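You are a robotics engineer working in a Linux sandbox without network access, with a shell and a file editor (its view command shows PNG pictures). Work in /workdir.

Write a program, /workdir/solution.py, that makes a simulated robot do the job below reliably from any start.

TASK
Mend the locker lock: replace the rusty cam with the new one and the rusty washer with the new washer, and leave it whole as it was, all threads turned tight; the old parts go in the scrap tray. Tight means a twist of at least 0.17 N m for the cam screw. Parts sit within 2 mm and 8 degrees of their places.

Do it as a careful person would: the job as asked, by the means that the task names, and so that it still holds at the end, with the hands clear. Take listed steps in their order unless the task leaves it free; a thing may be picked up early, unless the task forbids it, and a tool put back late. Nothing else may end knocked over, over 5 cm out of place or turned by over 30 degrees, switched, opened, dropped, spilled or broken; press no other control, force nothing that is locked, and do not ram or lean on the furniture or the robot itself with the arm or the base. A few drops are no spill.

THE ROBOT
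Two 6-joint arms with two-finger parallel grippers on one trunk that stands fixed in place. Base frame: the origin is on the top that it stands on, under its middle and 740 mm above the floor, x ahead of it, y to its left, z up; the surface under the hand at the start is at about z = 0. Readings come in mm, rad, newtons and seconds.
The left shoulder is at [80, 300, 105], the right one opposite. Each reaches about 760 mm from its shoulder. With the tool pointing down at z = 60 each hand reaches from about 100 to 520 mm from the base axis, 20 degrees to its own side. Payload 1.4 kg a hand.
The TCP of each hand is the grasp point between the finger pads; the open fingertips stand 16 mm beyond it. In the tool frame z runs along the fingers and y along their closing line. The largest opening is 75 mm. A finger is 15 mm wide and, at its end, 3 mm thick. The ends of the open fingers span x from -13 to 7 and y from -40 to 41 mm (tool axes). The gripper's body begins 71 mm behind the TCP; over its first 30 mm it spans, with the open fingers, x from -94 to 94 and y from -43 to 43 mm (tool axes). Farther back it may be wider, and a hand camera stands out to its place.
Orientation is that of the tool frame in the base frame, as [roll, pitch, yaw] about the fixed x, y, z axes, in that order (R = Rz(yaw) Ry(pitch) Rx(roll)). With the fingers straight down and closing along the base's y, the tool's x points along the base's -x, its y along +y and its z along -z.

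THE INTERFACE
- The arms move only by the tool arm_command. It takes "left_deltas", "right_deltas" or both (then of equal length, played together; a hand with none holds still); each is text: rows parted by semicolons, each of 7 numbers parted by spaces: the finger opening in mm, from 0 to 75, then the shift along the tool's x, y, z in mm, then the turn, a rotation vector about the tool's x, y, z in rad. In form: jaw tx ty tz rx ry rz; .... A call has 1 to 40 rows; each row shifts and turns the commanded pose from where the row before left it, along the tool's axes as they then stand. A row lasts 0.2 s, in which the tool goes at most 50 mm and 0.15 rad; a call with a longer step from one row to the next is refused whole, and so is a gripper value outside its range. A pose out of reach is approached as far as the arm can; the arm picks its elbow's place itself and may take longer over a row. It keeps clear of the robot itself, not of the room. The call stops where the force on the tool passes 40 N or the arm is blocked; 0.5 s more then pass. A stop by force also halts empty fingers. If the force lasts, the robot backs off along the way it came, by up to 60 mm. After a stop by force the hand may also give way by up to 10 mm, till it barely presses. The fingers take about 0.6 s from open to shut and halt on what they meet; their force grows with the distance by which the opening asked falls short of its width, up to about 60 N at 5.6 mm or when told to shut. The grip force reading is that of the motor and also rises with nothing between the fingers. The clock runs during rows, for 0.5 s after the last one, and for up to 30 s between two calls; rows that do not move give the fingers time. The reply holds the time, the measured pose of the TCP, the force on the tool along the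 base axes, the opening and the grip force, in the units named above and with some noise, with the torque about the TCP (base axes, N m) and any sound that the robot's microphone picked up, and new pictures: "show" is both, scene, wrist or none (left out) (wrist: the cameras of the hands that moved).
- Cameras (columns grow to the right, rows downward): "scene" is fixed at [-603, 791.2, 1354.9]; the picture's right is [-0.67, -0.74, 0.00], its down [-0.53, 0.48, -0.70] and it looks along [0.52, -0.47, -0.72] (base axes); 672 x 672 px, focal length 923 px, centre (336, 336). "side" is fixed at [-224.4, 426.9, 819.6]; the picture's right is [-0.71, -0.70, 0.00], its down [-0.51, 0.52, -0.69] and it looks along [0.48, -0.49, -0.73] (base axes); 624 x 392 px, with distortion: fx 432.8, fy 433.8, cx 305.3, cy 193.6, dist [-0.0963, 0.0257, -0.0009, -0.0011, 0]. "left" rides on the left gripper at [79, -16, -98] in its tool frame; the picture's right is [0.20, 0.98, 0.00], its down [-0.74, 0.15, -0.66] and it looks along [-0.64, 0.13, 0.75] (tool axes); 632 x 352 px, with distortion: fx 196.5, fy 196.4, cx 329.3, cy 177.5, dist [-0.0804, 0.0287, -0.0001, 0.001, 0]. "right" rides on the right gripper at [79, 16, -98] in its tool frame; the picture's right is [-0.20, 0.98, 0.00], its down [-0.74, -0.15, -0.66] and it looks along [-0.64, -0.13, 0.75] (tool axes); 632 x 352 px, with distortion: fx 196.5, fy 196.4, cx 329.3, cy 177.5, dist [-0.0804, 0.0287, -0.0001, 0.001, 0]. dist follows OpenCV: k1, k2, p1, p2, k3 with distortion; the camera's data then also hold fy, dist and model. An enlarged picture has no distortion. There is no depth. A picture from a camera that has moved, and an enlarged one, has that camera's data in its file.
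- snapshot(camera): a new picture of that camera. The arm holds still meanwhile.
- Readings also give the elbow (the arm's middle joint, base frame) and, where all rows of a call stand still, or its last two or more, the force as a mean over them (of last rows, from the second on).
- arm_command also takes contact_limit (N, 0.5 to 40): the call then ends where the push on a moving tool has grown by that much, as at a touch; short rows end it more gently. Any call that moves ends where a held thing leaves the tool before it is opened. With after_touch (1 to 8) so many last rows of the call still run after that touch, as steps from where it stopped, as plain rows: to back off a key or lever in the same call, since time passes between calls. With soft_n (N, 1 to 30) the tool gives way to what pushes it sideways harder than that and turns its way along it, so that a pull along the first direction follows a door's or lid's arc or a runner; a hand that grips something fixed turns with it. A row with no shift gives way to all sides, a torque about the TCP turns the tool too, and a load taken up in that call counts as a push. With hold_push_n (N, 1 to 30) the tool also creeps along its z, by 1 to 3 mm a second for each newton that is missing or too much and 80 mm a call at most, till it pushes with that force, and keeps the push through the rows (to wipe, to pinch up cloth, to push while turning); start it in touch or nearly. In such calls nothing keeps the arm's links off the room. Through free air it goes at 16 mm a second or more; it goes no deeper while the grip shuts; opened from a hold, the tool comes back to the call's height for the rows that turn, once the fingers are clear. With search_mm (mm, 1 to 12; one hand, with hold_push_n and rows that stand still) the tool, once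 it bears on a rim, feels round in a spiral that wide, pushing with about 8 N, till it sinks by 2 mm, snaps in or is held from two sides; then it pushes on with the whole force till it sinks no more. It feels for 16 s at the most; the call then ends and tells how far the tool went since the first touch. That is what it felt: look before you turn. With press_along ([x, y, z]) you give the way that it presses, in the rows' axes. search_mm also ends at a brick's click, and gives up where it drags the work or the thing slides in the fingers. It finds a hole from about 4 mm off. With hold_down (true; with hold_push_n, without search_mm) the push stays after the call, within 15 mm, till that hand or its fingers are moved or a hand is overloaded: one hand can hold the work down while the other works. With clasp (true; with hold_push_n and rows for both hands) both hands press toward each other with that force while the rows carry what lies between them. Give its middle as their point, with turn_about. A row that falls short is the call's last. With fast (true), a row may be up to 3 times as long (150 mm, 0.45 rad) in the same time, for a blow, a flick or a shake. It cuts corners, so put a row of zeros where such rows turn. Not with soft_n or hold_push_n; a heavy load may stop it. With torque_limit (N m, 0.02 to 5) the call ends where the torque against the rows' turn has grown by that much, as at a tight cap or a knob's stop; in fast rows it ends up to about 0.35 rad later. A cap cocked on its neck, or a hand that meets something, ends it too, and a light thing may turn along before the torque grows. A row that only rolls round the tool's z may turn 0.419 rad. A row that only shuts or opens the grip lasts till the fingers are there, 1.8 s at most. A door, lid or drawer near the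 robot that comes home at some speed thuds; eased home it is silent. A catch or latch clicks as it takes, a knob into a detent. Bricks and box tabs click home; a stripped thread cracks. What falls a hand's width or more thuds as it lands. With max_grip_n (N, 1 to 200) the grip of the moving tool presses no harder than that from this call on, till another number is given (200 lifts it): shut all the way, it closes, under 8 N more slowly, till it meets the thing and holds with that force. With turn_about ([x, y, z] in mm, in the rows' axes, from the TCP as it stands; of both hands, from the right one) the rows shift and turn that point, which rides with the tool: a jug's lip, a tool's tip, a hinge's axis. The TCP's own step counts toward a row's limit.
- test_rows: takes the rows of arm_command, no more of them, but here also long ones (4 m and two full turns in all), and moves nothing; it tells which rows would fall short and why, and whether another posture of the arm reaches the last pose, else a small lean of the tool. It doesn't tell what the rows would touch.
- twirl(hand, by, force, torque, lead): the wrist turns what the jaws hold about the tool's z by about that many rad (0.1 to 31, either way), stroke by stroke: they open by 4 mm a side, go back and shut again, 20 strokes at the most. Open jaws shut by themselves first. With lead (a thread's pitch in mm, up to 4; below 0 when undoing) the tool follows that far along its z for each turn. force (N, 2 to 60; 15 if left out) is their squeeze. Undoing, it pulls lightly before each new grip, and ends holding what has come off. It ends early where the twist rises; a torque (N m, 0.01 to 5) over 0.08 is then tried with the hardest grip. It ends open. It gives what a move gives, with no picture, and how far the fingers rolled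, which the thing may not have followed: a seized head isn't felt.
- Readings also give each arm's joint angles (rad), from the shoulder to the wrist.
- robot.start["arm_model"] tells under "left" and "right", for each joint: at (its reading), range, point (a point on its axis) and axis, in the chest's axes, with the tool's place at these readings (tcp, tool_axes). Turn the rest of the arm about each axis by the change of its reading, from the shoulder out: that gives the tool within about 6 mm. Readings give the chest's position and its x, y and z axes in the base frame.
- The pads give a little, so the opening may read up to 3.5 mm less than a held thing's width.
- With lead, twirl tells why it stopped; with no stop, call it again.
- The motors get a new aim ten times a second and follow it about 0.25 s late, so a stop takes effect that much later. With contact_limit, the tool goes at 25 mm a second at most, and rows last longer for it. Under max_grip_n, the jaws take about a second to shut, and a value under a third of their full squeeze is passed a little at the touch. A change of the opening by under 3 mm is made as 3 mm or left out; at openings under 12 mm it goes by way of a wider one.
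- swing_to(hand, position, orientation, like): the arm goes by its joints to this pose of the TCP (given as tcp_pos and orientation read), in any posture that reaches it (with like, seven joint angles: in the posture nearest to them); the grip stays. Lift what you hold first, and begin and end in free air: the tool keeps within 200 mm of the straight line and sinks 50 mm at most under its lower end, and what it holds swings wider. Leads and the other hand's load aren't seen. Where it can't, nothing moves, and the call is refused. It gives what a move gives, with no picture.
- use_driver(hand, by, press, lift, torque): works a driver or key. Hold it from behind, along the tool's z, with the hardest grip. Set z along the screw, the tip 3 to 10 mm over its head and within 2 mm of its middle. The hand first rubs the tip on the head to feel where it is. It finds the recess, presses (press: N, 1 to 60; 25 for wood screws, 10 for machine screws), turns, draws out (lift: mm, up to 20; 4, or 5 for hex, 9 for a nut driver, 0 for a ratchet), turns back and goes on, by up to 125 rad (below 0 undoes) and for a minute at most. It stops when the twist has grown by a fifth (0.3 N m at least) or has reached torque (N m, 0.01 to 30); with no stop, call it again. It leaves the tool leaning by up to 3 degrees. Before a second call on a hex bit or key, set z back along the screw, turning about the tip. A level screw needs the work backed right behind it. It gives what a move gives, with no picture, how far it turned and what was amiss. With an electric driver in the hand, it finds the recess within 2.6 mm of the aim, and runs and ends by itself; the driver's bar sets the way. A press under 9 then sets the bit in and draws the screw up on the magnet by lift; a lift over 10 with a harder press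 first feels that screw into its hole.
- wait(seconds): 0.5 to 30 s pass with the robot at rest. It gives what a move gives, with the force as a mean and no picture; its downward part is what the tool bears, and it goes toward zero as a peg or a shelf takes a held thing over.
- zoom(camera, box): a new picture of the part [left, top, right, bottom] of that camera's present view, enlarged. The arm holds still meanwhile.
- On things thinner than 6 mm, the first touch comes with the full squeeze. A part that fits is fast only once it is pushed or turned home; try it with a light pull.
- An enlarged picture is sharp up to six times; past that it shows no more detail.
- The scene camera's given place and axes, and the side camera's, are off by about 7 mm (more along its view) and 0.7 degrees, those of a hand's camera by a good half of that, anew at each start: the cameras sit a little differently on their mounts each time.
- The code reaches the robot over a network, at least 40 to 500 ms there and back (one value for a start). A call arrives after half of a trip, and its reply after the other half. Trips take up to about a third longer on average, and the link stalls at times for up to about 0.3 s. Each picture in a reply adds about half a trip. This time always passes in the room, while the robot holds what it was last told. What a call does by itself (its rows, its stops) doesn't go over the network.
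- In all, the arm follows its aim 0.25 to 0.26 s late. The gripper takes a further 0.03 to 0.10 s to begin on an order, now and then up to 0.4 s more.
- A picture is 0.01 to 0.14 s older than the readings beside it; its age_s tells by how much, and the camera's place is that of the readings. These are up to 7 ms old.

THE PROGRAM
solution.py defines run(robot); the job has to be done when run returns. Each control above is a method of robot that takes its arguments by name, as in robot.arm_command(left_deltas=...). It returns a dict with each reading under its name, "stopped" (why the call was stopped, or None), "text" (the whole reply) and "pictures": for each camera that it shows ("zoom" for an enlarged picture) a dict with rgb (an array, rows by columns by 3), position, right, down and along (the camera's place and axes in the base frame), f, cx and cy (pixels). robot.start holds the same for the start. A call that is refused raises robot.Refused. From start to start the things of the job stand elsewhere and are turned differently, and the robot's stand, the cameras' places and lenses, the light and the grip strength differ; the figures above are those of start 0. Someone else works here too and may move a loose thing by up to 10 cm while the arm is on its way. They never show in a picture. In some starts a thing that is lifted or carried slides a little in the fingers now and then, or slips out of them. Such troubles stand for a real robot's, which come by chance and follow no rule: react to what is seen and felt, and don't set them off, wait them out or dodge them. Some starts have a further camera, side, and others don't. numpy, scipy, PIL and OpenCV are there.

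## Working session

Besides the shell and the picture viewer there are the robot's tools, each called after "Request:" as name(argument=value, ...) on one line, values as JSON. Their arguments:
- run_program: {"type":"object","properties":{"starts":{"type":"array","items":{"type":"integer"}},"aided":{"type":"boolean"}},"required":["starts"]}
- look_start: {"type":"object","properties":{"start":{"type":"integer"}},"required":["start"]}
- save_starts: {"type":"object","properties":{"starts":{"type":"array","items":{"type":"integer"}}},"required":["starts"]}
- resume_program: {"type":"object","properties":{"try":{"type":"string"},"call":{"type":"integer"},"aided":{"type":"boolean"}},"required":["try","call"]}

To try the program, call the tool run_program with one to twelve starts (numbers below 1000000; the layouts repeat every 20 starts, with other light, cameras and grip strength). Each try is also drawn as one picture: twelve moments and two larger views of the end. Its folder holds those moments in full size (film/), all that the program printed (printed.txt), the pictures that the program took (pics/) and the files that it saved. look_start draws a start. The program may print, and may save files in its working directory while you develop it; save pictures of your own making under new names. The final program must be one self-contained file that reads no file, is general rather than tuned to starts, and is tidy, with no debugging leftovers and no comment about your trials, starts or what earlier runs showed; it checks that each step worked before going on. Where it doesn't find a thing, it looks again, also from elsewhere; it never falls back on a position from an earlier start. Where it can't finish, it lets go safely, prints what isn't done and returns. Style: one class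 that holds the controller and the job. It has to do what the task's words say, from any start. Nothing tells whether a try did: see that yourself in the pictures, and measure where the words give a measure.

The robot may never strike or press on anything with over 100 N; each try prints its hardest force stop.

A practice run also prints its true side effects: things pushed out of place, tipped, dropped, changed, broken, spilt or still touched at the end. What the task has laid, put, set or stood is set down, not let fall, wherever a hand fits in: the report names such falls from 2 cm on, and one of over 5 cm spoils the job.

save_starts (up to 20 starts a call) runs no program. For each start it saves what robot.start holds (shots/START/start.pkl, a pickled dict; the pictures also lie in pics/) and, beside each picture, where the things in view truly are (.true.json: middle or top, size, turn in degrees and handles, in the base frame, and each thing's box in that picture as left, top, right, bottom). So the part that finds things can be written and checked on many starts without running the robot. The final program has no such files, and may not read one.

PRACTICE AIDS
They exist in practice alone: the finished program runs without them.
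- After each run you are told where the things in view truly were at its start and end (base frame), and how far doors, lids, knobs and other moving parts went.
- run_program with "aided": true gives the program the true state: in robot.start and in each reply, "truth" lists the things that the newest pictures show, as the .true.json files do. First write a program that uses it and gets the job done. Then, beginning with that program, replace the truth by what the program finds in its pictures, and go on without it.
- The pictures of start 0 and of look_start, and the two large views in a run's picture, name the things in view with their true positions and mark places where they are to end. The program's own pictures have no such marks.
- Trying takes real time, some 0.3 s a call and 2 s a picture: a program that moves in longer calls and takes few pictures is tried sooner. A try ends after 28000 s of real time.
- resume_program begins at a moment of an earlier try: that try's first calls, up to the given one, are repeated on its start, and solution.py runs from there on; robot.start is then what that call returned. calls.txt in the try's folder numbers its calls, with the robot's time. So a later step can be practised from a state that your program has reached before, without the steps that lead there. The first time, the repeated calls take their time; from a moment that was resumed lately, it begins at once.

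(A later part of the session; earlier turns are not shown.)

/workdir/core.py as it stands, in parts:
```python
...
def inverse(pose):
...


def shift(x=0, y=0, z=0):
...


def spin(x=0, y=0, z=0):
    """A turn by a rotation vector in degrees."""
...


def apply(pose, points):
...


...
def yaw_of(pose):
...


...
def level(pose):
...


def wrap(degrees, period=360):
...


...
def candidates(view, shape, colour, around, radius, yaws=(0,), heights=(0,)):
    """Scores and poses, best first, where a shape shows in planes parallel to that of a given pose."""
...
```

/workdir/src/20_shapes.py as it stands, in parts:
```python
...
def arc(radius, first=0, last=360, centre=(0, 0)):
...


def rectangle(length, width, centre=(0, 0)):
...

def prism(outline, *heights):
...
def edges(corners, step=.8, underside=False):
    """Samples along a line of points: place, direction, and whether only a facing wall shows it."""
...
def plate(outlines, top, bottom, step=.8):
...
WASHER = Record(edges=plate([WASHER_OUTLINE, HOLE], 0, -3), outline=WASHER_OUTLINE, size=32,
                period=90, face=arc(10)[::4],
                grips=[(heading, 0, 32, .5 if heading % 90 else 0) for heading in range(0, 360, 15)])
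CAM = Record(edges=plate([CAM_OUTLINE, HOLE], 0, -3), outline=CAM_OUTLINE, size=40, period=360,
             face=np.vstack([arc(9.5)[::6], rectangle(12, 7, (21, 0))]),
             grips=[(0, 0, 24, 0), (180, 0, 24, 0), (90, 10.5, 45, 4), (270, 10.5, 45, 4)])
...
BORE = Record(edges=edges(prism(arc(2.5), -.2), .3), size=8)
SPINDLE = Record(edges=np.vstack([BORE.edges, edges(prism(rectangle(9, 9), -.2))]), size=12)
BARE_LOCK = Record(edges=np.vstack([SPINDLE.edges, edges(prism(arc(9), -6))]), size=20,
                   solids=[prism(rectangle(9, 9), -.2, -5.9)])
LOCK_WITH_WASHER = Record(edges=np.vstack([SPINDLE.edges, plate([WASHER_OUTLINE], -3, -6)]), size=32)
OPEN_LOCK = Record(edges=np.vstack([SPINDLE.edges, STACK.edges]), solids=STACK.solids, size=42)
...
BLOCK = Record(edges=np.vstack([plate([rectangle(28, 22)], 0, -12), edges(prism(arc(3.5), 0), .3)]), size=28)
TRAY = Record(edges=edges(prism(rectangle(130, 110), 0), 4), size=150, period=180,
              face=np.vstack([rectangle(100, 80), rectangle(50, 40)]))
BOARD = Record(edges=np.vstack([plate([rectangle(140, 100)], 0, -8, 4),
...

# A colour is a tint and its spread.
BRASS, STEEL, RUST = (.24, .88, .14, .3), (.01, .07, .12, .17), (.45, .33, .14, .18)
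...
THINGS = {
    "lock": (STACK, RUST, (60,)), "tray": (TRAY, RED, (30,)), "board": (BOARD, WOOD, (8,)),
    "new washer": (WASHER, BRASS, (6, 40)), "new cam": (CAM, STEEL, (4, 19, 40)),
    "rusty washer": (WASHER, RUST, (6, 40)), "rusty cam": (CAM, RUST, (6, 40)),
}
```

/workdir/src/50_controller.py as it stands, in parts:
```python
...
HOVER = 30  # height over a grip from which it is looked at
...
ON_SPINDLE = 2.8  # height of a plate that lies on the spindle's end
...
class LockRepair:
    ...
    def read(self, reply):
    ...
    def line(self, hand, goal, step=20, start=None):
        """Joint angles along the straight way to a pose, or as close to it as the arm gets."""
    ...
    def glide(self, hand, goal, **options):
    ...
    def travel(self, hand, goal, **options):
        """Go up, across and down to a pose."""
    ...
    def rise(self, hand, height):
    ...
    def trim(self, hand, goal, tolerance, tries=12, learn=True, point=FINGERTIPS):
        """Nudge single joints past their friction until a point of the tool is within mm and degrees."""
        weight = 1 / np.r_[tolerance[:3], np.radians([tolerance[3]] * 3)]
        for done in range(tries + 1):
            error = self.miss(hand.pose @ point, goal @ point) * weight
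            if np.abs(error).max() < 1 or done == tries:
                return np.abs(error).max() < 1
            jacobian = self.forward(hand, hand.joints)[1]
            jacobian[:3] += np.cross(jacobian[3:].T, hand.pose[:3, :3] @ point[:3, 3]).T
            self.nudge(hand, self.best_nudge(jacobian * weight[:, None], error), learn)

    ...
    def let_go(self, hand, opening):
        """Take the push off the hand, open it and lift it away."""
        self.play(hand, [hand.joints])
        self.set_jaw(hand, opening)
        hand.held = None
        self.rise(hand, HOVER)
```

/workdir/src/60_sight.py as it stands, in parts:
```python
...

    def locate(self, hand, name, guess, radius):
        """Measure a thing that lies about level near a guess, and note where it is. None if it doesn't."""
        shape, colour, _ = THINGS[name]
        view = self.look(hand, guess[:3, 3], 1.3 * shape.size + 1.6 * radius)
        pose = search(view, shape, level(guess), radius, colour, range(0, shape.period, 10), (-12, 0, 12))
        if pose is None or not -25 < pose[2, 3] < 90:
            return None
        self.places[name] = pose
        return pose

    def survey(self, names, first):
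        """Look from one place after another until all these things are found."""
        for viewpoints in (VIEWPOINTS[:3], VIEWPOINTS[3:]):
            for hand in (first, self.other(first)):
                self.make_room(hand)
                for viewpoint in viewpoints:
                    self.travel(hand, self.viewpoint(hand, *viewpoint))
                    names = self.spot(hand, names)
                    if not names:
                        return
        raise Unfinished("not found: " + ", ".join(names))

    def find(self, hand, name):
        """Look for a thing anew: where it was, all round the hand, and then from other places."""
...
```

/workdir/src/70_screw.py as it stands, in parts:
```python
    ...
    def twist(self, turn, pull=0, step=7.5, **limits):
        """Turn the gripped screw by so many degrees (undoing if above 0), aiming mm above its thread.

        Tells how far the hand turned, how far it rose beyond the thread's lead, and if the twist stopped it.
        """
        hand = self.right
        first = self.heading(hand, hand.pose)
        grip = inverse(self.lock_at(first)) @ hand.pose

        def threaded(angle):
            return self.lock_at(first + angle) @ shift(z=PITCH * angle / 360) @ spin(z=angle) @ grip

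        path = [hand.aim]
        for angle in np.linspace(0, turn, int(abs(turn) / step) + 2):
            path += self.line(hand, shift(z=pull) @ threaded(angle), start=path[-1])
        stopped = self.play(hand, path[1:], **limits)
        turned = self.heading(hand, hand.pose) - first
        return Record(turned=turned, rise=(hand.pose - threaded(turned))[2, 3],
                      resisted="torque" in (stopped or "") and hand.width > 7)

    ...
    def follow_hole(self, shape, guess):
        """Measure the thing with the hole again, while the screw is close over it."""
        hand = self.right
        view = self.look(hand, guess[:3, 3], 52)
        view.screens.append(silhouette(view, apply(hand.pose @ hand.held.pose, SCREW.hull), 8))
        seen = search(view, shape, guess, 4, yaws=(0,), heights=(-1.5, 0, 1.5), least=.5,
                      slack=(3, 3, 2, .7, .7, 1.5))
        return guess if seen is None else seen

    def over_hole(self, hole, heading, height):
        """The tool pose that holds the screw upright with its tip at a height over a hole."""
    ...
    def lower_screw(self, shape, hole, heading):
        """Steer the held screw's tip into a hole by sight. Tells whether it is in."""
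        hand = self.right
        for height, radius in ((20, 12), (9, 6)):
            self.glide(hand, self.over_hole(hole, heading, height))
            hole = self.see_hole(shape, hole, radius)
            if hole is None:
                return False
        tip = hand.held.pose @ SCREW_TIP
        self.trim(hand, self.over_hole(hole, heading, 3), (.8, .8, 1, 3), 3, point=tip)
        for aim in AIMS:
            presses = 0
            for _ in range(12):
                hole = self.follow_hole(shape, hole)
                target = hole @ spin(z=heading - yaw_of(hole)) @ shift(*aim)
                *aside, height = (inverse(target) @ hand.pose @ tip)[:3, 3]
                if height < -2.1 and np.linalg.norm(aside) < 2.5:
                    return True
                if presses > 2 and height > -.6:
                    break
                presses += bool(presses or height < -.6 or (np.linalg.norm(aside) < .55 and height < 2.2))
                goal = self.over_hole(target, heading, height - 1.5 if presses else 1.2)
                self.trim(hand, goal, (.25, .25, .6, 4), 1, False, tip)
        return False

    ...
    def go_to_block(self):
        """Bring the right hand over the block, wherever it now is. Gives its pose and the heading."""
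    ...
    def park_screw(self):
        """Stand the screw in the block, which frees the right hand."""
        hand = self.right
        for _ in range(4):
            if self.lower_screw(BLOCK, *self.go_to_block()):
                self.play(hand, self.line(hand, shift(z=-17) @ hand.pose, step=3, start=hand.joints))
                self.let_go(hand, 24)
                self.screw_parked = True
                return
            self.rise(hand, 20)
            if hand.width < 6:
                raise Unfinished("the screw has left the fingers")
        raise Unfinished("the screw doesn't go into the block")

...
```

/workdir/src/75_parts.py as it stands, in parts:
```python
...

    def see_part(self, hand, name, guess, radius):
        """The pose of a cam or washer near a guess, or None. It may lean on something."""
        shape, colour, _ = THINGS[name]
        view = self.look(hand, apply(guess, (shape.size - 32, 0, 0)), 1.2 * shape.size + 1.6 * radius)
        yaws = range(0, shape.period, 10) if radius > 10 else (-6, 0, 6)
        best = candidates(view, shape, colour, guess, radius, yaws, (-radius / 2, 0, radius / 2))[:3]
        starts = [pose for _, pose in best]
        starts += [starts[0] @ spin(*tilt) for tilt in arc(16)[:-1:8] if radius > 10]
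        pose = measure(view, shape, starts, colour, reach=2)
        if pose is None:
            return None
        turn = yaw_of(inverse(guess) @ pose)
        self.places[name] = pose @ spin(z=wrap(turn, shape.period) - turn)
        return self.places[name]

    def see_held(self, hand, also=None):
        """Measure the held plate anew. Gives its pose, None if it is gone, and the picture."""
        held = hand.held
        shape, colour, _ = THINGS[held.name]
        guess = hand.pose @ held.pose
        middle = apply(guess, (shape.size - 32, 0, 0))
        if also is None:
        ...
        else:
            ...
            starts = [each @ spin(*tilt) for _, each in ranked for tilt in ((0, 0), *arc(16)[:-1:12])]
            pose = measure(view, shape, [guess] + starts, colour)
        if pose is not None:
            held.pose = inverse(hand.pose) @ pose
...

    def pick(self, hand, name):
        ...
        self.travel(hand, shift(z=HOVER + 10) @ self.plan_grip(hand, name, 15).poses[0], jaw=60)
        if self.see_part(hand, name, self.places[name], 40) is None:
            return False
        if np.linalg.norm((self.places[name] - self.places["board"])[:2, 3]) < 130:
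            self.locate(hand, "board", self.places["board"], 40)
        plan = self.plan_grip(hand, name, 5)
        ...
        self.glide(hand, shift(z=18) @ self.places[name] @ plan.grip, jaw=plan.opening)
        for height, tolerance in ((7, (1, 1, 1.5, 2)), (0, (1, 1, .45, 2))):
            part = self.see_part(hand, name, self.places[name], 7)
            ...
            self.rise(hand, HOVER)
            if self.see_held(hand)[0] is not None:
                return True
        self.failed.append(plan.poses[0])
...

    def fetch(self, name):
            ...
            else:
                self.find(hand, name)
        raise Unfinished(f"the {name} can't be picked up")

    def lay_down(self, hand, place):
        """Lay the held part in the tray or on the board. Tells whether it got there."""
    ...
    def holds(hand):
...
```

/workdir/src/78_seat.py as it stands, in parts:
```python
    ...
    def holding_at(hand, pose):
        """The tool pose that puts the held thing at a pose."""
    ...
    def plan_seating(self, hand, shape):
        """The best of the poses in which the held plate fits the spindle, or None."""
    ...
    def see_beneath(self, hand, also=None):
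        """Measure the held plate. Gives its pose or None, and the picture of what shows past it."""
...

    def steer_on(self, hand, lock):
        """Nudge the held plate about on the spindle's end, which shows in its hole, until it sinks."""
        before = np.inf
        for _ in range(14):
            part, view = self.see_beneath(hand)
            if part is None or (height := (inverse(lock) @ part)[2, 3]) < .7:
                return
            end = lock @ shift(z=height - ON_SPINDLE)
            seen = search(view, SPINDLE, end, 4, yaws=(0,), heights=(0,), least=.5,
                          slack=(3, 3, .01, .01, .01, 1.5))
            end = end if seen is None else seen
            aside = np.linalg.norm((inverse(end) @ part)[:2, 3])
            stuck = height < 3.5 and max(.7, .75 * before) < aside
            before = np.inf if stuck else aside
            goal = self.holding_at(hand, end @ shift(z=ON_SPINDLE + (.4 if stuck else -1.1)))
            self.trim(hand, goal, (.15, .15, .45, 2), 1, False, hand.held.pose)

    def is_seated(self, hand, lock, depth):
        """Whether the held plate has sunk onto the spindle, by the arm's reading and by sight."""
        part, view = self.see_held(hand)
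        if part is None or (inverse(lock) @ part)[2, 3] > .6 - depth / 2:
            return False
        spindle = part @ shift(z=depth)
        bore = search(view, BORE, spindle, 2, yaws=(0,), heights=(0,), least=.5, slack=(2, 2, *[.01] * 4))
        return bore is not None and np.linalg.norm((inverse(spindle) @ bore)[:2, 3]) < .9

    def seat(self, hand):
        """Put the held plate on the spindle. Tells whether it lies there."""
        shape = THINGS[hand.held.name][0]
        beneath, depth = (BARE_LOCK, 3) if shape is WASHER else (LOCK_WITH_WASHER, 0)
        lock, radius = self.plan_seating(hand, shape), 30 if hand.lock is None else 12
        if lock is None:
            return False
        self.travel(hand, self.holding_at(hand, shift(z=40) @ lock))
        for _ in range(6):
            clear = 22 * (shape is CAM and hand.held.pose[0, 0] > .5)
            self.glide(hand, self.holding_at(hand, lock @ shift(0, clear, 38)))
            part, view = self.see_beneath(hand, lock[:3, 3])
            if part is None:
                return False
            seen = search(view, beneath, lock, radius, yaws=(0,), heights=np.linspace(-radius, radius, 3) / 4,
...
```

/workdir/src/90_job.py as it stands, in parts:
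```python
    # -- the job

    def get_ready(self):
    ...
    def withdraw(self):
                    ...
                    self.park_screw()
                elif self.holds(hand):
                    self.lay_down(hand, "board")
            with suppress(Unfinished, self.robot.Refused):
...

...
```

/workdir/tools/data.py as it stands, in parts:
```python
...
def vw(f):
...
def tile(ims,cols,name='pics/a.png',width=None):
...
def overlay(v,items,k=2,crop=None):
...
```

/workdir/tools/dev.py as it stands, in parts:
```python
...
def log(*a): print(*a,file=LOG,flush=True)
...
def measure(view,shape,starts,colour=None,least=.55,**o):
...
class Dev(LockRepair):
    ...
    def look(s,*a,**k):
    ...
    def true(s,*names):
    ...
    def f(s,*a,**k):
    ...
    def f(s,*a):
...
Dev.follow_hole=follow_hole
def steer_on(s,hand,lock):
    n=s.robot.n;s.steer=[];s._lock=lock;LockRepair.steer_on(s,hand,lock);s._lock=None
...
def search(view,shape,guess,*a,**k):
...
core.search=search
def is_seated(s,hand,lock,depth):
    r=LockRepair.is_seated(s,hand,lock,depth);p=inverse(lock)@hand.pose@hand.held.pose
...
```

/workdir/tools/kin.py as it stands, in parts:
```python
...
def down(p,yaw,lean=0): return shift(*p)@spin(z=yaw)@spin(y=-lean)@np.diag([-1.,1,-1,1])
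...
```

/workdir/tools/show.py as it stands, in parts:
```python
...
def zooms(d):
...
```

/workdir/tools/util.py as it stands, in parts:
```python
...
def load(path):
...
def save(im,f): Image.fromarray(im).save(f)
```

```bash
cd /workdir && d=$(ls -d runs/* | tail -1); grep "steer\|is_seated\|pick\|UNF" $d/log.txt | cut -c1-260
```

```text
254 pick ['left', 'new washer'] -> True w 30.5 9.0 t 535.3
290   steer 13 1.7,1.1,3.4 1.3,0.9,3.2 -0.8,-0.2,3.2 0.6,-0.0,2.9 0.0,0.0,2.6 -0.4,-0.0,2.3 -0.2,0.0,2.0 -0.3,0.0,1.9 -0.4,-0.0,1.8 -0.5,-0.0,1.9 -0.6,-0.0,1.7 -0.7,-0.0,1.6 z 0.2 [('new washer', [300.0, -40.0, 59.0], -180.0, 1)]
292 is_seated True [-2.8  0.9 -3.2] [-0.   0.3  0.2] [('new washer', [300.0, -40.0, 56.0], -180.0, 0)] [1.7, -3.3, 9.0] t 587.1
323   steer 11 1.0,1.3,3.5 -0.0,0.5,3.3 -0.2,-0.1,3.4 -1.1,-0.1,2.2 -0.9,0.1,2.3 0.4,0.0,2.0 0.0,-0.0,2.0 -0.2,-0.0,1.8 -0.4,0.0,1.7 -0.5,-0.0,1.1 z -0.2 [('new washer', [300.0, -40.0, 59.0], -179.0, 1)]
325 is_seated True [-2.5  0.3 -3.7] [0.5 0.1 0.7] [('new washer', [300.0, -40.0, 56.0], -179.0, 1)] [1.5, -2.3, 8.9] t 631.4
363   steer 14 1.0,0.2,2.7 -1.6,-0.3,1.3 none none 1.5,0.7,3.3 0.1,-0.2,3.6 -0.1,-0.2,3.6 -1.0,-0.1,2.4 0.2,0.1,3.0 0.1,0.1,2.7 -0.0,0.0,3.1 -0.7,-0.1,2.2 -0.3,0.0,2.2 -0.4,0.0,2.1 z 1.3 [('new washer', [300.0, -40.0, 60.0], -180.0, 1)]
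365 is_seated True [-1.7  1.4 -3.3] [0.8 0.5 0.4] [('new washer', [300.0, -40.0, 56.0], -180.0, 1)] [2.1, -3.1, 7.9] t 683.0
399   steer 13 2.2,-0.3,4.5 2.1,-0.2,4.5 2.0,-0.1,4.6 1.8,-0.0,4.5 1.7,0.0,4.5 1.7,0.0,4.5 -1.3,-0.3,3.2 1.1,0.2,5.0 -0.5,-0.2,4.5 -1.0,-0.2,3.9 -2.8,-0.4,1.0 -2.1,-0.2,1.1 z 0.4 [('new washer', [300.0, -40.0, 57.0], 179.0, 2)]
401 is_seated True [-2.3  2.5 -1.5] [ 1.   0.6 -0.8] [('new washer', [300.0, -40.0, 56.0], 179.0, 1)] [2.5, -3.7, 9.3] t 730.9
433   steer 12 none 2.5,0.8,4.0 0.8,0.2,4.4 -1.4,-0.3,3.0 none none 1.5,1.1,3.3 -1.2,-0.3,2.6 -0.5,0.1,2.3 -1.3,-0.1,1.1 -0.6,-0.0,1.6 z 0.6 [('new washer', [300.0, -40.0, 59.0], 180.0, 1)]
435 is_seated True [-1.7  1.1 -3.1] [ 0.3  0.3 -0.4] [('new washer', [300.0, -40.0, 56.0], 180.0, 0)] [1.6, -3.8, 8.6] t 777.2
456   steer 7 0.9,1.3,3.5 0.7,0.5,3.5 -0.7,-0.3,2.0 -0.7,-0.1,2.5 -0.9,0.1,1.8 0.4,0.1,2.2 z 0.3 [('new washer', [300.0, -40.0, 59.0], -179.0, 1)]
458 is_seated True [-2.5  0.5 -3.6] [0.3 0.2 0.8] [('new washer', [300.0, -40.0, 56.0], -179.0, 1)] [3.1, -3.8, 9.1] t 812.2
486 pick ['left', 'new cam'] -> True w 43.5 9.0 t 855.9
521   steer 14 3.4,0.8,3.8 0.9,1.6,2.6 0.5,0.2,2.4 0.4,0.1,2.3 0.3,0.1,2.3 0.1,0.0,1.9 0.1,-0.1,1.9 -0.1,-0.0,1.7 0.1,0.1,1.7 0.1,-0.1,1.6 -0.0,-0.1,1.4 -0.1,-0.1,1.5 -0.2,-0.1,1.3 -0.4,-0.1,1.1 z 0.7 [('new cam', [300.0, -30.0, 60.0], -87.0, 1)]
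523 is_seated True [-1.   0.9 -1.5] [-0.3 -0.8  2.9] [('new cam', [299.0, -29.0, 59.0], -87.0, 1)] [2.7, -1.8, 8.1] t 903.2
564   steer 14 2.3,0.9,6.6 1.8,0.5,6.8 1.6,0.4,6.9 -2.0,-0.5,4.1 -2.1,-0.5,3.3 -1.8,-0.5,3.0 -1.7,-0.5,2.9 -1.5,-0.4,3.2 -1.5,-0.4,3.0 -1.5,-0.4,2.9 -1.6,-0.4,2.6 -1.5,-0.4,2.8 -1.5,-0.4,2.5 -1.5,-0.4,3.0 z 2.6 [('new cam', [300.0, -30.0, 58.0], -90.0, 1)]
566 is_seated False [-1.3  0.3  2. ] [-0.6 -1.   0.6] [('new cam', [300.0, -30.0, 58.0], -90.0, 1)] [3.2, -3.0, 8.0] t 957.6
586   steer 5 2.5,-0.6,3.5 2.1,-0.5,3.7 -2.1,0.2,0.8 -1.3,-0.4,1.1 z 0.1 [('new cam', [300.0, -30.0, 59.0], -90.0, 1)]
588 is_seated True [-0.7  1.5 -0.5] [-0.3 -0.7  0.1] [('new cam', [300.0, -30.0, 59.0], -90.0, 1)] [3.4, -2.8, 7.5] t 989.8
607   steer 4 2.8,-0.6,3.4 2.0,-0.6,3.4 -0.7,-0.2,1.9 z -0.2 [('new cam', [300.0, -30.0, 59.0], -90.0, 2)]
609 is_seated True [-0.1  2.2 -0.5] [ 1.7 -0.9  0. ] [('new cam', [300.0, -30.0, 59.0], -90.0, 2)] [2.9, -1.8, 7.4] t 1022.0
629   steer 6 2.3,-0.1,3.1 2.2,-0.1,3.2 -1.3,0.7,3.5 -1.2,0.4,3.3 -0.4,-0.5,3.0 z 0.4 [('new cam', [300.0, -29.0, 59.0], -90.0, 1)]
631 is_seated True [ 0.2  2.  -0.5] [ 0.2 -0.7 -0.3] [('new cam', [300.0, -29.0, 59.0], -90.0, 1)] [2.6, -2.8, 8.5] t 1053.6
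654   steer 7 3.3,-0.6,3.5 2.1,-0.5,3.3 0.4,-0.5,2.4 0.3,-0.5,2.4 -0.0,-0.2,2.2 -0.3,-0.1,1.8 z 0.4 [('new cam', [300.0, -29.0, 59.0], -90.0, 1)]
656 is_seated True [ 0.4  1.8 -0.6] [ 0.8 -0.6 -0.5] [('new cam', [300.0, -29.0, 58.0], -90.0, 1)] [2.8, -2.6, 7.1] t 1088.3
672   steer 3 3.3,0.3,3.0 1.4,-0.0,3.4 z 0.4 [('new cam', [300.0, -30.0, 59.0], -91.0, 1)]
674 is_seated True [-0.5  2.1 -0.8] [ 0.6 -0.7 -0. ] [('new cam', [300.0, -30.0, 58.0], -91.0, 1)] [3.2, -3.0, 8.6] t 1117.0
```

```bash
cd /workdir && awk '$1>=145 && $1<=227' runs/042_start17/log.txt | grep -v plan | cut -c1-120; awk '$1>=349' runs/042_start17/log.txt | grep "twist\|height\|tighten" | cut -c1-150
```

```text
145   twist 210 {'pull': 14} did 207.8 rise 9.9 w 9.0 -0.04 50.2 
145 MARK unscrew 334.8
148   fit CAM OK 0.79 0.59 [297.96 -48.47  63.3 ] yaw 92.6 [-1.1  1.9]
150   fit CAM OK 0.72 0.60 [296.6  -47.2   63.15] yaw 92.5 [-1.9  2. ]
151   trim True 1 [ 0.5  0.2 -7.7] -> [ 0.   -0.48  0.86] [-1.4 -1.6  0.1]
152   fit CAM OK 0.68 0.60 [296.62 -47.2   62.82] yaw 92.5 [-2.5  1.6]
163   trim True 11 [ 1.3 -1.  -6.9] -> [-0.13 -0.32  0.13] [-1.4 -1.6 -0.3]
166   fit CAM OK 0.81 0.51 [295.76 -46.55  94.95] yaw 93.3 [-2.7  2.9]
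166 pick ['left', 'rusty cam'] -> True w 22.5 9.0 t 374.8
168   fit TRAY OK 0.78 0.84 [410.7  316.93  29.81] yaw 72.8 [-3.5 -1.4]
173 let_go ['left', 34] ->  w 34.5 9.0 t 392.1
173 lay_down ['left', 'tray'] -> True w 34.5 9.0 t 392.1
176   fit TRAY OK 0.89 0.89 [412.6  318.55  28.53] yaw 73.2 [-1.9 -1.5]
176 find ['left', 'tray'] ->  w 34.5 9.0 t 395.3
176 in_tray ['rusty cam'] -> True w 34.5 9.0 t 395.3
176 MARK scrap_rusty_cam 395.3
178   fit WASHER OK 0.73 0.69 [298.63 -49.02  59.84] yaw 92.3 [-2.1  2.1]
180   fit WASHER OK 0.60 0.66 [295.84 -46.08  61.19] yaw 92.2 [-2.8  6. ]
192   trim False 12 [-1.   1.9 -5.7] -> [0.49 0.25 0.26] [-3.4 -1.7 -0.2]
193   fit WASHER NO 0.54 0.68 [295.52 -45.29  61.66] yaw 92.2 [-2.7  5.9]
193 pick ['left', 'rusty washer'] -> False w 46.5 9.0 t 429.4
195   fit WASHER OK 0.62 0.66 [296.58 -46.57  60.13] yaw 95.6 [-2.4  5.8]
195 find ['left', 'rusty washer'] ->  w 46.5 9.0 t 431.4
197   fit WASHER OK 0.73 0.69 [297.58 -49.25  59.48] yaw 92.1 [-2.   1.8]
199   fit WASHER OK 0.58 0.66 [295.47 -46.15  61.07] yaw 92.2 [-2.7  6.1]
211   trim False 12 [-0.3  1.7 -4.7] -> [ 0.45 -0.19  0.24] [-3.4 -1.6 -0. ]
212   fit WASHER OK 0.57 0.68 [295.25 -45.62  61.42] yaw 92.2 [-2.7  5.7]
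224   trim False 12 [ 1.8 -0.6 -6.7] -> [0.24 0.27 0.22] [-2.8 -1.9 -0.2]
227   fit WASHER NO 0.75 0.58 [295.17 -46.37  87.9 ] yaw 97.4 [-1.5  2.1]
227   fit WASHER OK 0.75 0.58 [295.18 -46.38  87.88] yaw 97.4 [-1.4  2.1]
227 pick ['left', 'rusty washer'] -> True w 30.5 9.0 t 482.9
351   screw height 5.18 [('cam screw', [300.0, -40.0, 63.0], -126.0, 0), ('new cam', [300.0, -30.0, 59.0], -90.0, 0)]
359   twist -210 {'pull': -2, 'torque_limit': 0.1} did -207.5 rise -0.7 w 9.2 0.04 49.4 
362   screw height 4.67 [('cam screw', [300.0, -40.0, 62.0], 27.0, 0), ('new cam', [300.0, -30.0, 59.0], -90.0, 0)]
371   twist -210 {'pull': -2, 'torque_limit': 0.1} did -207.7 rise -0.1 w 9.0 0.05 50.2 
374   screw height 4.05 [('cam screw', [300.0, -40.0, 62.0], -176.0, 0), ('new cam', [300.0, -30.0, 59.0], -90.0, 0)]
379   twist -210 {'pull': -2, 'torque_limit': 0.1} did -207.9 rise -0.9 w 9.0 0.04 50.3 
382   screw height 3.37 [('cam screw', [300.0, -40.0, 61.0], -30.0, 0), ('new cam', [300.0, -30.0, 59.0], -90.0, 0)]
388   twist -210 {'pull': -2, 'torque_limit': 0.1} did -207.7 rise -0.7 w 9.2 0.06 50.6 
391   screw height 2.84 [('cam screw', [300.0, -40.0, 61.0], 121.0, 0), ('new cam', [300.0, -30.0, 59.0], -90.0, 0)]
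396   twist -210 {'pull': -2, 'torque_limit': 0.1} did -207.8 rise -0.6 w 9.0 0.03 50.1 
399   screw height 2.27 [('cam screw', [300.0, -40.0, 60.0], -85.0, 0), ('new cam', [300.0, -30.0, 59.0], -90.0, 0)]
403   twist -210 {'pull': -2, 'torque_limit': 0.1} did -207.7 rise -0.3 w 9.2 0.06 50.3 
406   screw height 1.7 [('cam screw', [300.0, -40.0, 59.0], 61.0, 0), ('new cam', [300.0, -30.0, 59.0], -90.0, 0)]
410   twist -210 {'pull': -2, 'torque_limit': 0.1} did -207.6 rise -0.9 w 9.5 0.01 49.8 
413   screw height 1.16 [('cam screw', [300.0, -40.0, 59.0], -147.0, 0), ('new cam', [300.0, -30.0, 59.0], -90.0, 0)]
418   twist -210 {'pull': -2, 'torque_limit': 0.1} did -208.2 rise -0.7 w 9.0 0.05 49.8 
421   screw height 1.14 [('cam screw', [300.0, -40.0, 58.0], 5.0, 0), ('new cam', [300.0, -30.0, 59.0], -90.0, 0)]
426   twist 45 {} did 43.0 rise 0.2 w 9.0 -0.08 50.3 
427   twist -210 {'pull': -2, 'torque_limit': 0.1} did -207.6 rise -1.1 w 9.0 0.07 49.4 
430   screw height 0.09 [('cam screw', [300.0, -40.0, 58.0], -161.0, 0), ('new cam', [300.0, -30.0, 59.0], -90.0, 0)]
434   twist -210 {'pull': -2, 'torque_limit': 0.1} did -206.4 rise -0.1 w 9.2 0.24 49.6 
437   screw height 0.5 [('cam screw', [300.0, -40.0, 57.0], 68.0, 0), ('new cam', [300.0, -30.0, 58.0], -91.0, 0)]
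440   twist 45 {} did 42.6 rise -0.0 w 9.2 -0.06 50.1 
442   twist -210 {'pull': -2, 'torque_limit': 0.1} did -42.4 rise -0.0 w 9.0 -0.02 49.6 RESISTED
445   screw height 0.81 [('cam screw', [300.0, -40.0, 57.0], 79.0, 0), ('new cam', [300.0, -30.0, 58.0], -91.0, 0)]
448   twist 45 {} did 42.3 rise -0.2 w 9.0 -0.04 50.2 
450   twist -73 {'pull': -3, 'step': 2, 'torque_limit': 0.22} did -46.4 rise 0.1 w 9.0 0.04 49.5 RESISTED
451 tighten [] -> True w 57.5 24.0 t 1014.9
```

```bash
cd /workdir && python3 tools/show.py runs/042_start17 150 180 3 420 && cp pics/a.png pics/b.png && python3 tools/show.py runs/042_start7 1 30 3 420 && python3 -c "
from PIL import Image
a,b=Image.open('pics/b.png'),Image.open('pics/a.png');o=Image.new('RGB',(1260,a.height+min(b.height,470)));o.paste(a);o.paste(b,(0,a.height));o.save('pics/a.png')"; grep -n "WASHER" runs/042_start7/log.txt | head -20; grep -o '"name": "new washer"[^}]*' shots/7/pics/000_scene.true.json shots/6/pics/000_scene.true.json; python3 -c "
import json
for s in (6,7):
  for c in ('scene','side'):
    try: print([t for t in json.load(open(f'/workdir/shots/{s}/pics/000_{c}.true.json'))['things'] if t['name']=='new washer'])
    except Exception as e: pass"
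```

```text
8:13   fit WASHER NO 0.28 0.73 [330.21  17.81  29.79] yaw 58.0 [ 1.6 -2.4]
9:14   fit WASHER NO 0.29 0.72 [336.75  24.26  24.3 ] yaw 122.3 [ 5.3 -0.4]
10:17   fit WASHER NO 0.33 0.72 [339.52  25.85  19.89] yaw 85.4 [-0.  -7.5]
11:18   fit WASHER NO 0.31 0.73 [341.27  27.72  18.48] yaw 79.6 [ 1.8 -3.3]
12:21   fit WASHER NO 0.25 0.73 [340.06  16.9   28.36] yaw 47.4 [-3.4  4. ]
13:22   fit WASHER NO 0.27 0.72 [348.71  31.36  12.35] yaw 50.4 [-3.3  0.4]
15:26   fit WASHER NO 0.39 0.68 [ 89.81 -21.98   4.1 ] yaw 131.1 [-8.  -1.4]
16:32   fit WASHER NO 0.23 0.68 [381.31  23.32  -5.48] yaw 47.7 [3.3 5. ]
17:33   fit WASHER NO 0.29 0.71 [377.42 111.17  18.15] yaw 86.8 [-4.3  1.1]
18:36   fit WASHER NO 0.38 0.73 [102.71 -30.46   2.88] yaw 133.0 [-8.4  4.4]
19:37   fit WASHER NO 0.40 0.69 [111.28 -11.51  24.05] yaw 143.4 [-10.2   7.6]
shots/7/pics/000_scene.true.json:"name": "new washer", "centre": [89.0, -18.0, 6.0], "size": [32.0, 32.0, 3.0], "yaw": 128.0, "tilt": 17, "foot_top_z": [-2.0, 14.0], "box": [384, 430, 406, 450]
shots/6/pics/000_scene.true.json:"name": "new washer", "centre": [198.0, -160.0, 8.0], "size": [32.0, 32.0, 3.0], "yaw": -116.0, "tilt": 23, "foot_top_z": [-3.0, 18.0], "box": [412, 390, 433, 396]
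[{'name': 'new washer', 'centre': [198.0, -160.0, 8.0], 'size': [32.0, 32.0, 3.0], 'yaw': -116.0, 'tilt': 23, 'foot_top_z': [-3.0, 18.0], 'box': [412, 390, 433, 396]}]
[{'name': 'new washer', 'centre': [198.0, -160.0, 8.0], 'size': [32.0, 32.0, 3.0], 'yaw': -116.0, 'tilt': 23, 'foot_top_z': [-3.0, 18.0]}]
[{'name': 'new washer', 'centre': [89.0, -18.0, 6.0], 'size': [32.0, 32.0, 3.0], 'yaw': 128.0, 'tilt': 17, 'foot_top_z': [-2.0, 14.0], 'box': [384, 430, 406, 450]}]
[{'name': 'new washer', 'centre': [89.0, -18.0, 6.0], 'size': [32.0, 32.0, 3.0], 'yaw': 128.0, 'tilt': 17, 'foot_top_z': [-2.0, 14.0], 'box': [325, 229, 333, 237]}]
```

View /workdir/pics/a.png

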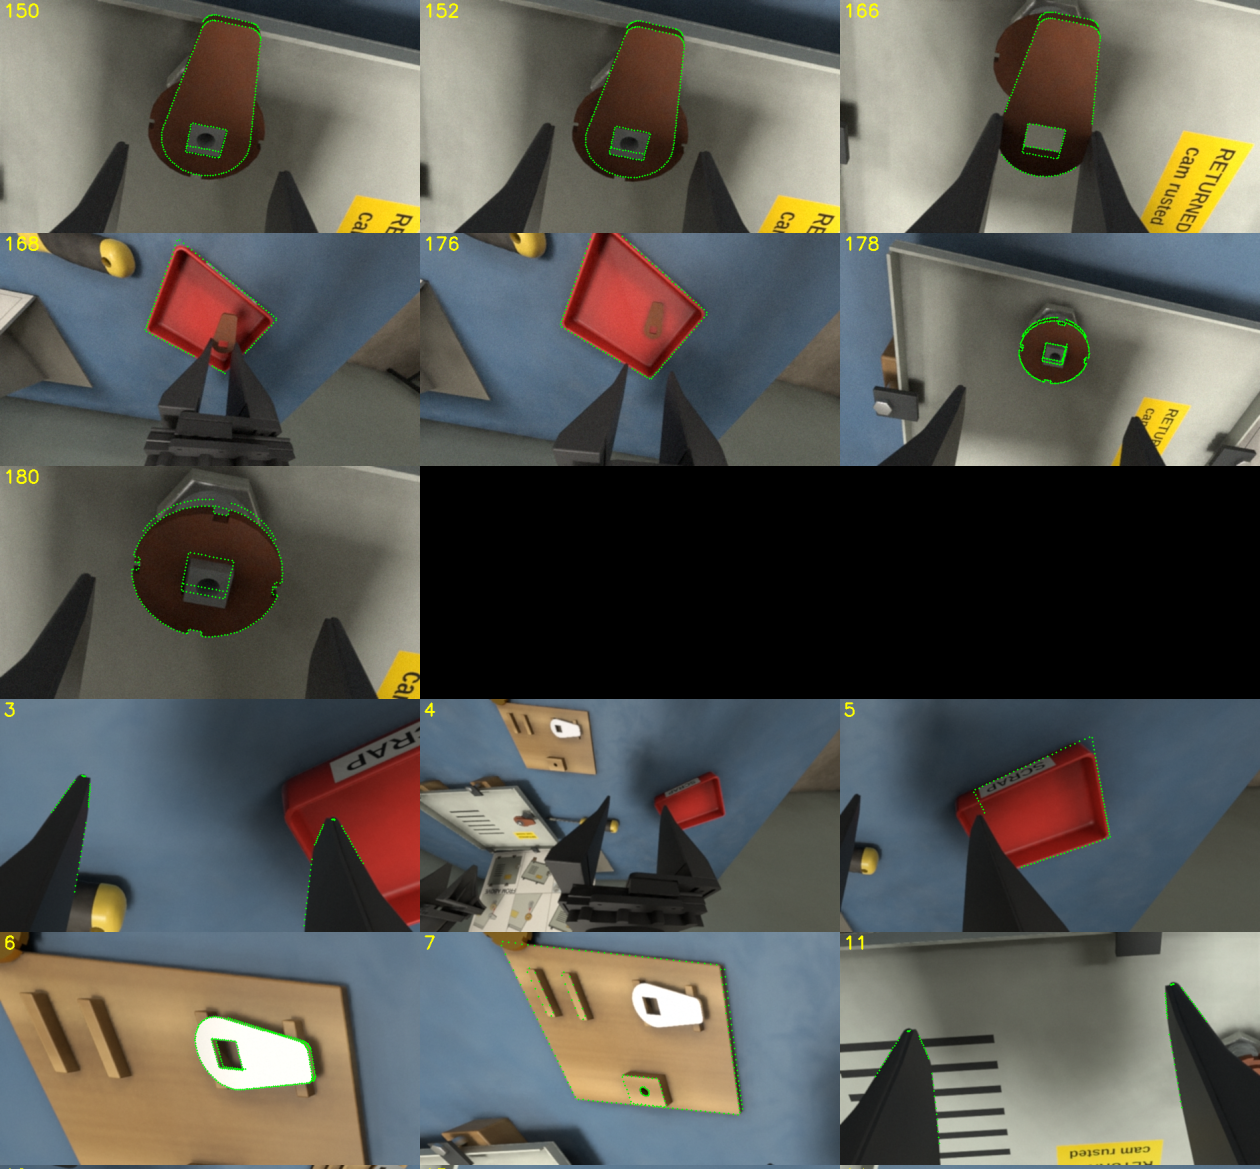

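```bash
cd /workdir && python3 - <<'E'
def edit(p,*pairs):
    s=open(p).read()
    for a,b in pairs:
        if isinstance(a,tuple):
            i=s.index(a[0]);j=s.index(a[1],i) if a[1] else len(s);s=s[:i]+b+s[j:]
        else:
            assert a in s,(p,a);s=s.replace(a,b)
    open(p,'w').write(s)
open('tools/ed.py','w').write('''def edit(p,*pairs):
    p='/workdir/'+p;s=open(p).read()
    for a,b in pairs:
        if isinstance(a,tuple):
            i=s.index(a[0]);j=s.index(a[1],i) if a[1] else len(s);s=s[:i]+b+s[j:]
        else:
            assert a in s,(p,a);s=s.replace(a,b)
    open(p,'w').write(s)
''')
edit('src/20_shapes.py',
 ("TRAY = Record(edges=edges(prism(rectangle(130, 110), 0), 4), size=150, period=180,\n              face=",
  "TRAY = Record(edges=np.vstack([plate([rectangle(130, 110)], 0, -30, 4), edges(prism(rectangle(122, 102), 0), 8)]),\n              size=150, period=180, face="),
 ("# A colour is a tint","""# How the old parts look while they lie on the spindle.
MOUNTED = {"rusty cam": Record(**vars(CAM) | vars(OPEN_LOCK)),
           "rusty washer": Record(**vars(WASHER) | {"edges": LOCK_WITH_WASHER.edges + 3 * np.eye(7)[2]})}

# A colour is a tint"""))
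edit('src/60_sight.py',
 (("    def locate(","    def survey("),'''    def locate(self, hand, name, guess, radius):
        """Measure a thing near a guess and note where it is; None if it isn't there. It may lean."""
        shape, colour, _ = THINGS[name]
        if name in MOUNTED and np.linalg.norm((guess - self.places["lock"])[:3, 3]) < 25:
            shape = MOUNTED[name]
        view = self.look(hand, apply(guess, (*shape.face.mean(0), 0)), 1.25 * shape.size + 1.6 * radius)
        wide = radius > 10
        starts = [pose for _, pose in candidates(
            view, shape, colour, guess, radius, range(0, shape.period, 10) if wide else (-6, 0, 6),
            np.array([-1, 0, 1]) * min(radius / 2, 12))[:4]]
        if wide:
            starts += [starts[0] @ spin(*tilt * more / shape.size) for tilt in arc(1)[:-1:6] for more in (350, 700)]
        pose = measure(view, shape, [guess] + starts, colour, reach=shape.size / 16)
        if pose is None or not -25 < pose[2, 3] < 90:
            return None
        turn = yaw_of(inverse(guess) @ pose)
        self.places[name] = pose @ spin(z=wrap(turn, shape.period) - turn)
        return self.places[name]

'''))
edit('src/50_controller.py',
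 ('''            if np.abs(error).max() < 1 or done == tries:
                return np.abs(error).max() < 1
''','''            if (close := (np.abs(error) < (1, 1, 1, 2, 2, 2)).all()) or done == tries:
                return close
'''))
edit('src/75_parts.py',
 (("    def see_part(","    def see_held("),""),
 ("self.see_part(","self.locate("),
 ("middle = apply(guess, (shape.size - 32, 0, 0))","middle = apply(guess, (*shape.face.mean(0), 0))"),
 ('''            pose = measure(view, shape, [guess] + starts, colour)
''','''            starts += [hand.pose @ shift(z=15) @ spin(y=pivot) @ shift(z=-15) @ held.pose
                       for pivot in range(-48, 49, 12)]
            pose = measure(view, shape, starts, colour)
'''),
 ("            if self.see_held(hand)[0] is not None:\n","            if self.holds(hand):\n"),
 ("(1, 1, 1.5, 2)), (0, (1, 1, .45, 2))","(1, 1, 1.5, 1.5)), (0, (1, 1, .45, 1.5))"),
 ("        self.find(hand, name)\n\n\n","        self.find(hand, name)\n\n") if "        self.find(hand, name)\n\n\n" in open('src/75_parts.py').read() else ("LEANS","LEANS"))
edit('src/78_seat.py',
 (("    def steer_on(",None),'''    def steer_on(self, hand, lock):
        """Nudge the held plate about on the spindle's end, which shows in its hole, until it sinks."""
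        before = np.inf
        for _ in range(14):
            part, view = self.see_beneath(hand)
            if part is None or (height := (inverse(lock) @ part)[2, 3]) < .7:
                return
            end = lock @ shift(z=height - ON_SPINDLE)
            seen = search(view, SPINDLE, end, 4, yaws=(0,), heights=(0,), least=.5,
                          slack=(3, 3, .01, .01, .01, 1.5))
            aside = np.inf if seen is None else np.linalg.norm((inverse(seen) @ part)[:2, 3])
            if max(aside, before) < .45 and height < ON_SPINDLE:
                return
            stuck = max(.7, .75 * before) < aside
            before = np.inf if stuck else aside
            goal = (end if seen is None else seen) @ shift(z=ON_SPINDLE + (.4 if stuck else -1.1))
            self.trim(hand, self.holding_at(hand, goal), (.15, .15, .45, 2), 1, False, hand.held.pose)

    def press_home(self, hand, depth):
        """Push the held plate down. Tells whether the square then keeps it from turning and shows in its hole."""
        pressed, yaws = shift(z=-13 - depth) @ hand.pose @ hand.held.pose, []
        self.play(hand, self.line(hand, self.holding_at(hand, pressed), step=3, start=hand.joints))
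        for turn in (-12, 12, 2):
            self.play(hand, self.line(hand, self.holding_at(hand, pressed @ spin(z=turn))))
            yaws.append(yaw_of(inverse(pressed) @ hand.pose @ hand.held.pose))
        part, view = self.see_held(hand)
        if part is None or yaws[1] - yaws[0] > 16:
            return False
        spindle = part @ shift(z=depth)
        bore = search(view, BORE, spindle, 2, yaws=(0,), heights=(0,), least=.5, slack=(2, 2, *[.01] * 4))
        return bore is not None and np.linalg.norm((inverse(spindle) @ bore)[:2, 3]) < .9

    def see_lock(self, hand, lock):
        """Measure the lock past the held plate. None if either isn't to be seen."""
        cam = THINGS[hand.held.name][0] is CAM
        radius = 30 if hand.lock is None else 12
        for clear in (22, -22, 0) if cam and hand.held.pose[0, 0] > .5 else (0, 18, -18):
            self.glide(hand, self.holding_at(hand, lock @ shift(0, clear, 40)))
            part, view = self.see_beneath(hand, lock[:3, 3])
            if part is None:
                return None
            seen = search(view, LOCK_WITH_WASHER if cam else BARE_LOCK, lock, radius, yaws=(0,),
                          heights=np.linspace(-radius, radius, 3) / 4, least=.5,
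                          slack=np.array([4, 4, 2, .7, .7, 1.5]) * radius / 12)
            if seen is not None:
                return seen
        return None

    def seat(self, hand):
        """Put the held plate on the spindle. Tells whether it lies there."""
        shape = THINGS[hand.held.name][0]
        lock = self.plan_seating(hand, shape)
        if lock is None:
            return False
        self.travel(hand, self.holding_at(hand, shift(z=40) @ lock))
        for _ in range(3):
            lock = self.see_lock(hand, lock)
            if lock is None:
                return False
            for _ in range(2):
                self.glide(hand, self.holding_at(hand, lock @ shift(z=14)))
                for height, tolerance, tries in ((5, (.6, .6, 1, 1), 6), (2.5, (.4, .4, .5, 2), 1)):
                    goal = self.holding_at(hand, lock @ shift(z=height))
                    self.trim(hand, goal, tolerance, tries, tries > 1, hand.held.pose)
                self.steer_on(hand, lock)
                if self.press_home(hand, 3 * (shape is WASHER)):
                    self.let_go(hand, hand.held.width + 12)
                    return True
                blocked = (inverse(lock) @ hand.pose @ hand.held.pose)[2, 3]
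                lock = lock @ shift(z=np.clip(blocked + 1 - ON_SPINDLE, -3, 3))
                self.rise(hand, 20)
                if not self.holds(hand):
                    return False
        return False

'''))
edit('src/70_screw.py',
 ("for angle in np.linspace(0, turn, int(abs(turn) / step) + 2):","for angle in np.linspace(0, turn, int(abs(turn) / step) + 2)[1:]:"),
 ("        return guess if seen is None else seen\n","        return guess if seen is None or np.linalg.norm((seen - guess)[:3, 3]) > 4.5 else seen\n"),
 ("            presses = 0\n","            presses, before = 0, np.inf\n"),
 ('''                if height < -2.1 and np.linalg.norm(aside) < 2.5:''','''                aside = np.linalg.norm(aside)
                if height < -2.1 and aside < 2.5:'''),
 ('''                presses += bool(presses or height < -.6 or (np.linalg.norm(aside) < .55 and height < 2.2))
                goal = self.over_hole(target, heading, height - 1.5 if presses else 1.2)
''','''                presses += bool(presses or height < -.6 or (aside < .55 and height < 2.2))
                hover = max(1.2, min(height + .5, 2.1)) if aside > .75 * before else 1.2
                goal, before = self.over_hole(target, heading, height - 1.5 if presses else hover), aside
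'''),
 ('''            if self.lower_screw(BLOCK, *self.go_to_block()):
                self.play(hand, self.line(hand, shift(z=-17) @ hand.pose, step=3, start=hand.joints))
                self.let_go(hand, 24)
                self.screw_parked = True
                return
''','''            if self.lower_screw(BLOCK, *self.go_to_block()):
                before = hand.pose
                self.play(hand, self.line(hand, shift(z=-17) @ before, step=3, start=hand.joints))
                if (before - hand.pose)[2, 3] > 4:
                    self.let_go(hand, 24)
                    self.screw_parked = True
                    return
'''))
edit('src/90_job.py',("                self.rise(hand, HOVER)\n",""),("\n    # -- the job","    # -- the job"))
edit('tools/dev.py',(("def is_seated(","_pg="),'''def press_home(s,hand,depth):
    ys=[];_play=s.play
    def play(*a,**k): _play(*a,**k);ys.append(round(yaw_of(hand.pose),1))
    s.play=play
    try: r=LockRepair.press_home(s,hand,depth)
    finally: del s.play
    log(s.robot.n,'press_home',r,ys,s.true(hand.held.name),s.robot.last[hand.name+'_wrist_force'],'t',s.robot.last['time_s']);return r
Dev.press_home=press_home
'''))
E
./build.sh; cat > /tmp/t7.py <<'E'
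import sys,time; sys.path[:0]=['/workdir','/workdir/tools']
from data import *; from show import zooms
def redo(run,n,name,mounted=False,radius=20):
    d='/workdir/runs/'+run;F=[x for x in pickle.load(open(d+'/fits.pkl','rb'))[0] if x[0]==n][-1]
    v=vw(zooms(d)[n]);v.pose=F[2]
    J=LockRepair.__new__(LockRepair);J.places={'lock':F[3] if mounted else shift(999)};J.look=lambda *a:v
    sc=[];f=core.fit
    def fit(*a,**k): r=f(*a,**k);sc.append(r.score);return r
    core.fit=fit;t=time.process_time();p=J.locate(None,name,level(F[3]),radius);core.fit=f
    print(run,n,name,None if p is None else (p[:3,3].round(1),round(yaw_of(p)),np.degrees(p[:2,2]).round(1)),np.round(sorted(sc)[::-1][:6],2),f'{time.process_time()-t:.1f}s')
    return overlay(v,[(MOUNTED[name] if mounted else THINGS[name][0],F[3] if p is None else p)],1)
ims=[redo('042_start7',n,'new washer') for n in (26,36,37)]+[redo('042_start7',5,'tray'),redo('042_start8',196,'tray'),redo('042_start17',168,'tray')]+[redo('042_start17',n,'rusty washer',True,7) for n in (180,193)]+[redo('042_start17',152,'rusty cam',True,7)]
tile(ims,3,width=420)
E
python3 /tmp/t7.py
```

```text
042_start7 26 new washer (array([ 89.7, -22.3,   6. ]), 129, array([-17.1,   2.1])) [0.93 0.93 0.51 0.4  0.39 0.38] 0.4s
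042_start7 36 new washer (array([102.6, -29.5,   4.9]), 133, array([-18. ,   0.8])) [0.89 0.85 0.44 0.44 0.41 0.4 ] 0.4s
042_start7 37 new washer (array([102.7, -29.6,   5. ]), 133, array([-18. ,   0.8])) [0.87 0.42 0.41 0.41 0.4  0.39] 0.5s
042_start7 5 tray (array([300.3, 323.4,  17.6]), 33, array([3.5, 0.9])) [0.55 0.55 0.55 0.55 0.55 0.55] 0.4s
042_start8 196 tray (array([355.3, 221.7,   8.3]), -106, array([ 2.3, -2.3])) [0.56 0.44 0.44 0.44 0.44 0.44] 0.4s
042_start17 168 tray (array([413.4, 318. ,  27. ]), 73, array([-3.8, -1.5])) [0.67 0.66 0.66 0.64 0.64 0.64] 0.3s
042_start17 180 rusty washer (array([296.1, -47.5,  60.6]), 92, array([-1.9,  1.7])) [0.76 0.76 0.76 0.76 0.55] 0.1s
042_start17 193 rusty washer (array([295.9, -47. ,  61. ]), 92, array([-1.7,  1.6])) [0.71 0.71 0.71 0.71 0.71] 0.1s
042_start17 152 rusty cam (array([296.5, -47. ,  63.4]), 92, array([-2. ,  1.7])) [0.81 0.8  0.8  0.8  0.8 ] 0.2sTraceback (most recent call last):
  File "<stdin>", line 167, in <module>
  File "<stdin>", line 7, in edit
AssertionError: ('src/90_job.py', '\n    # -- the job')
```

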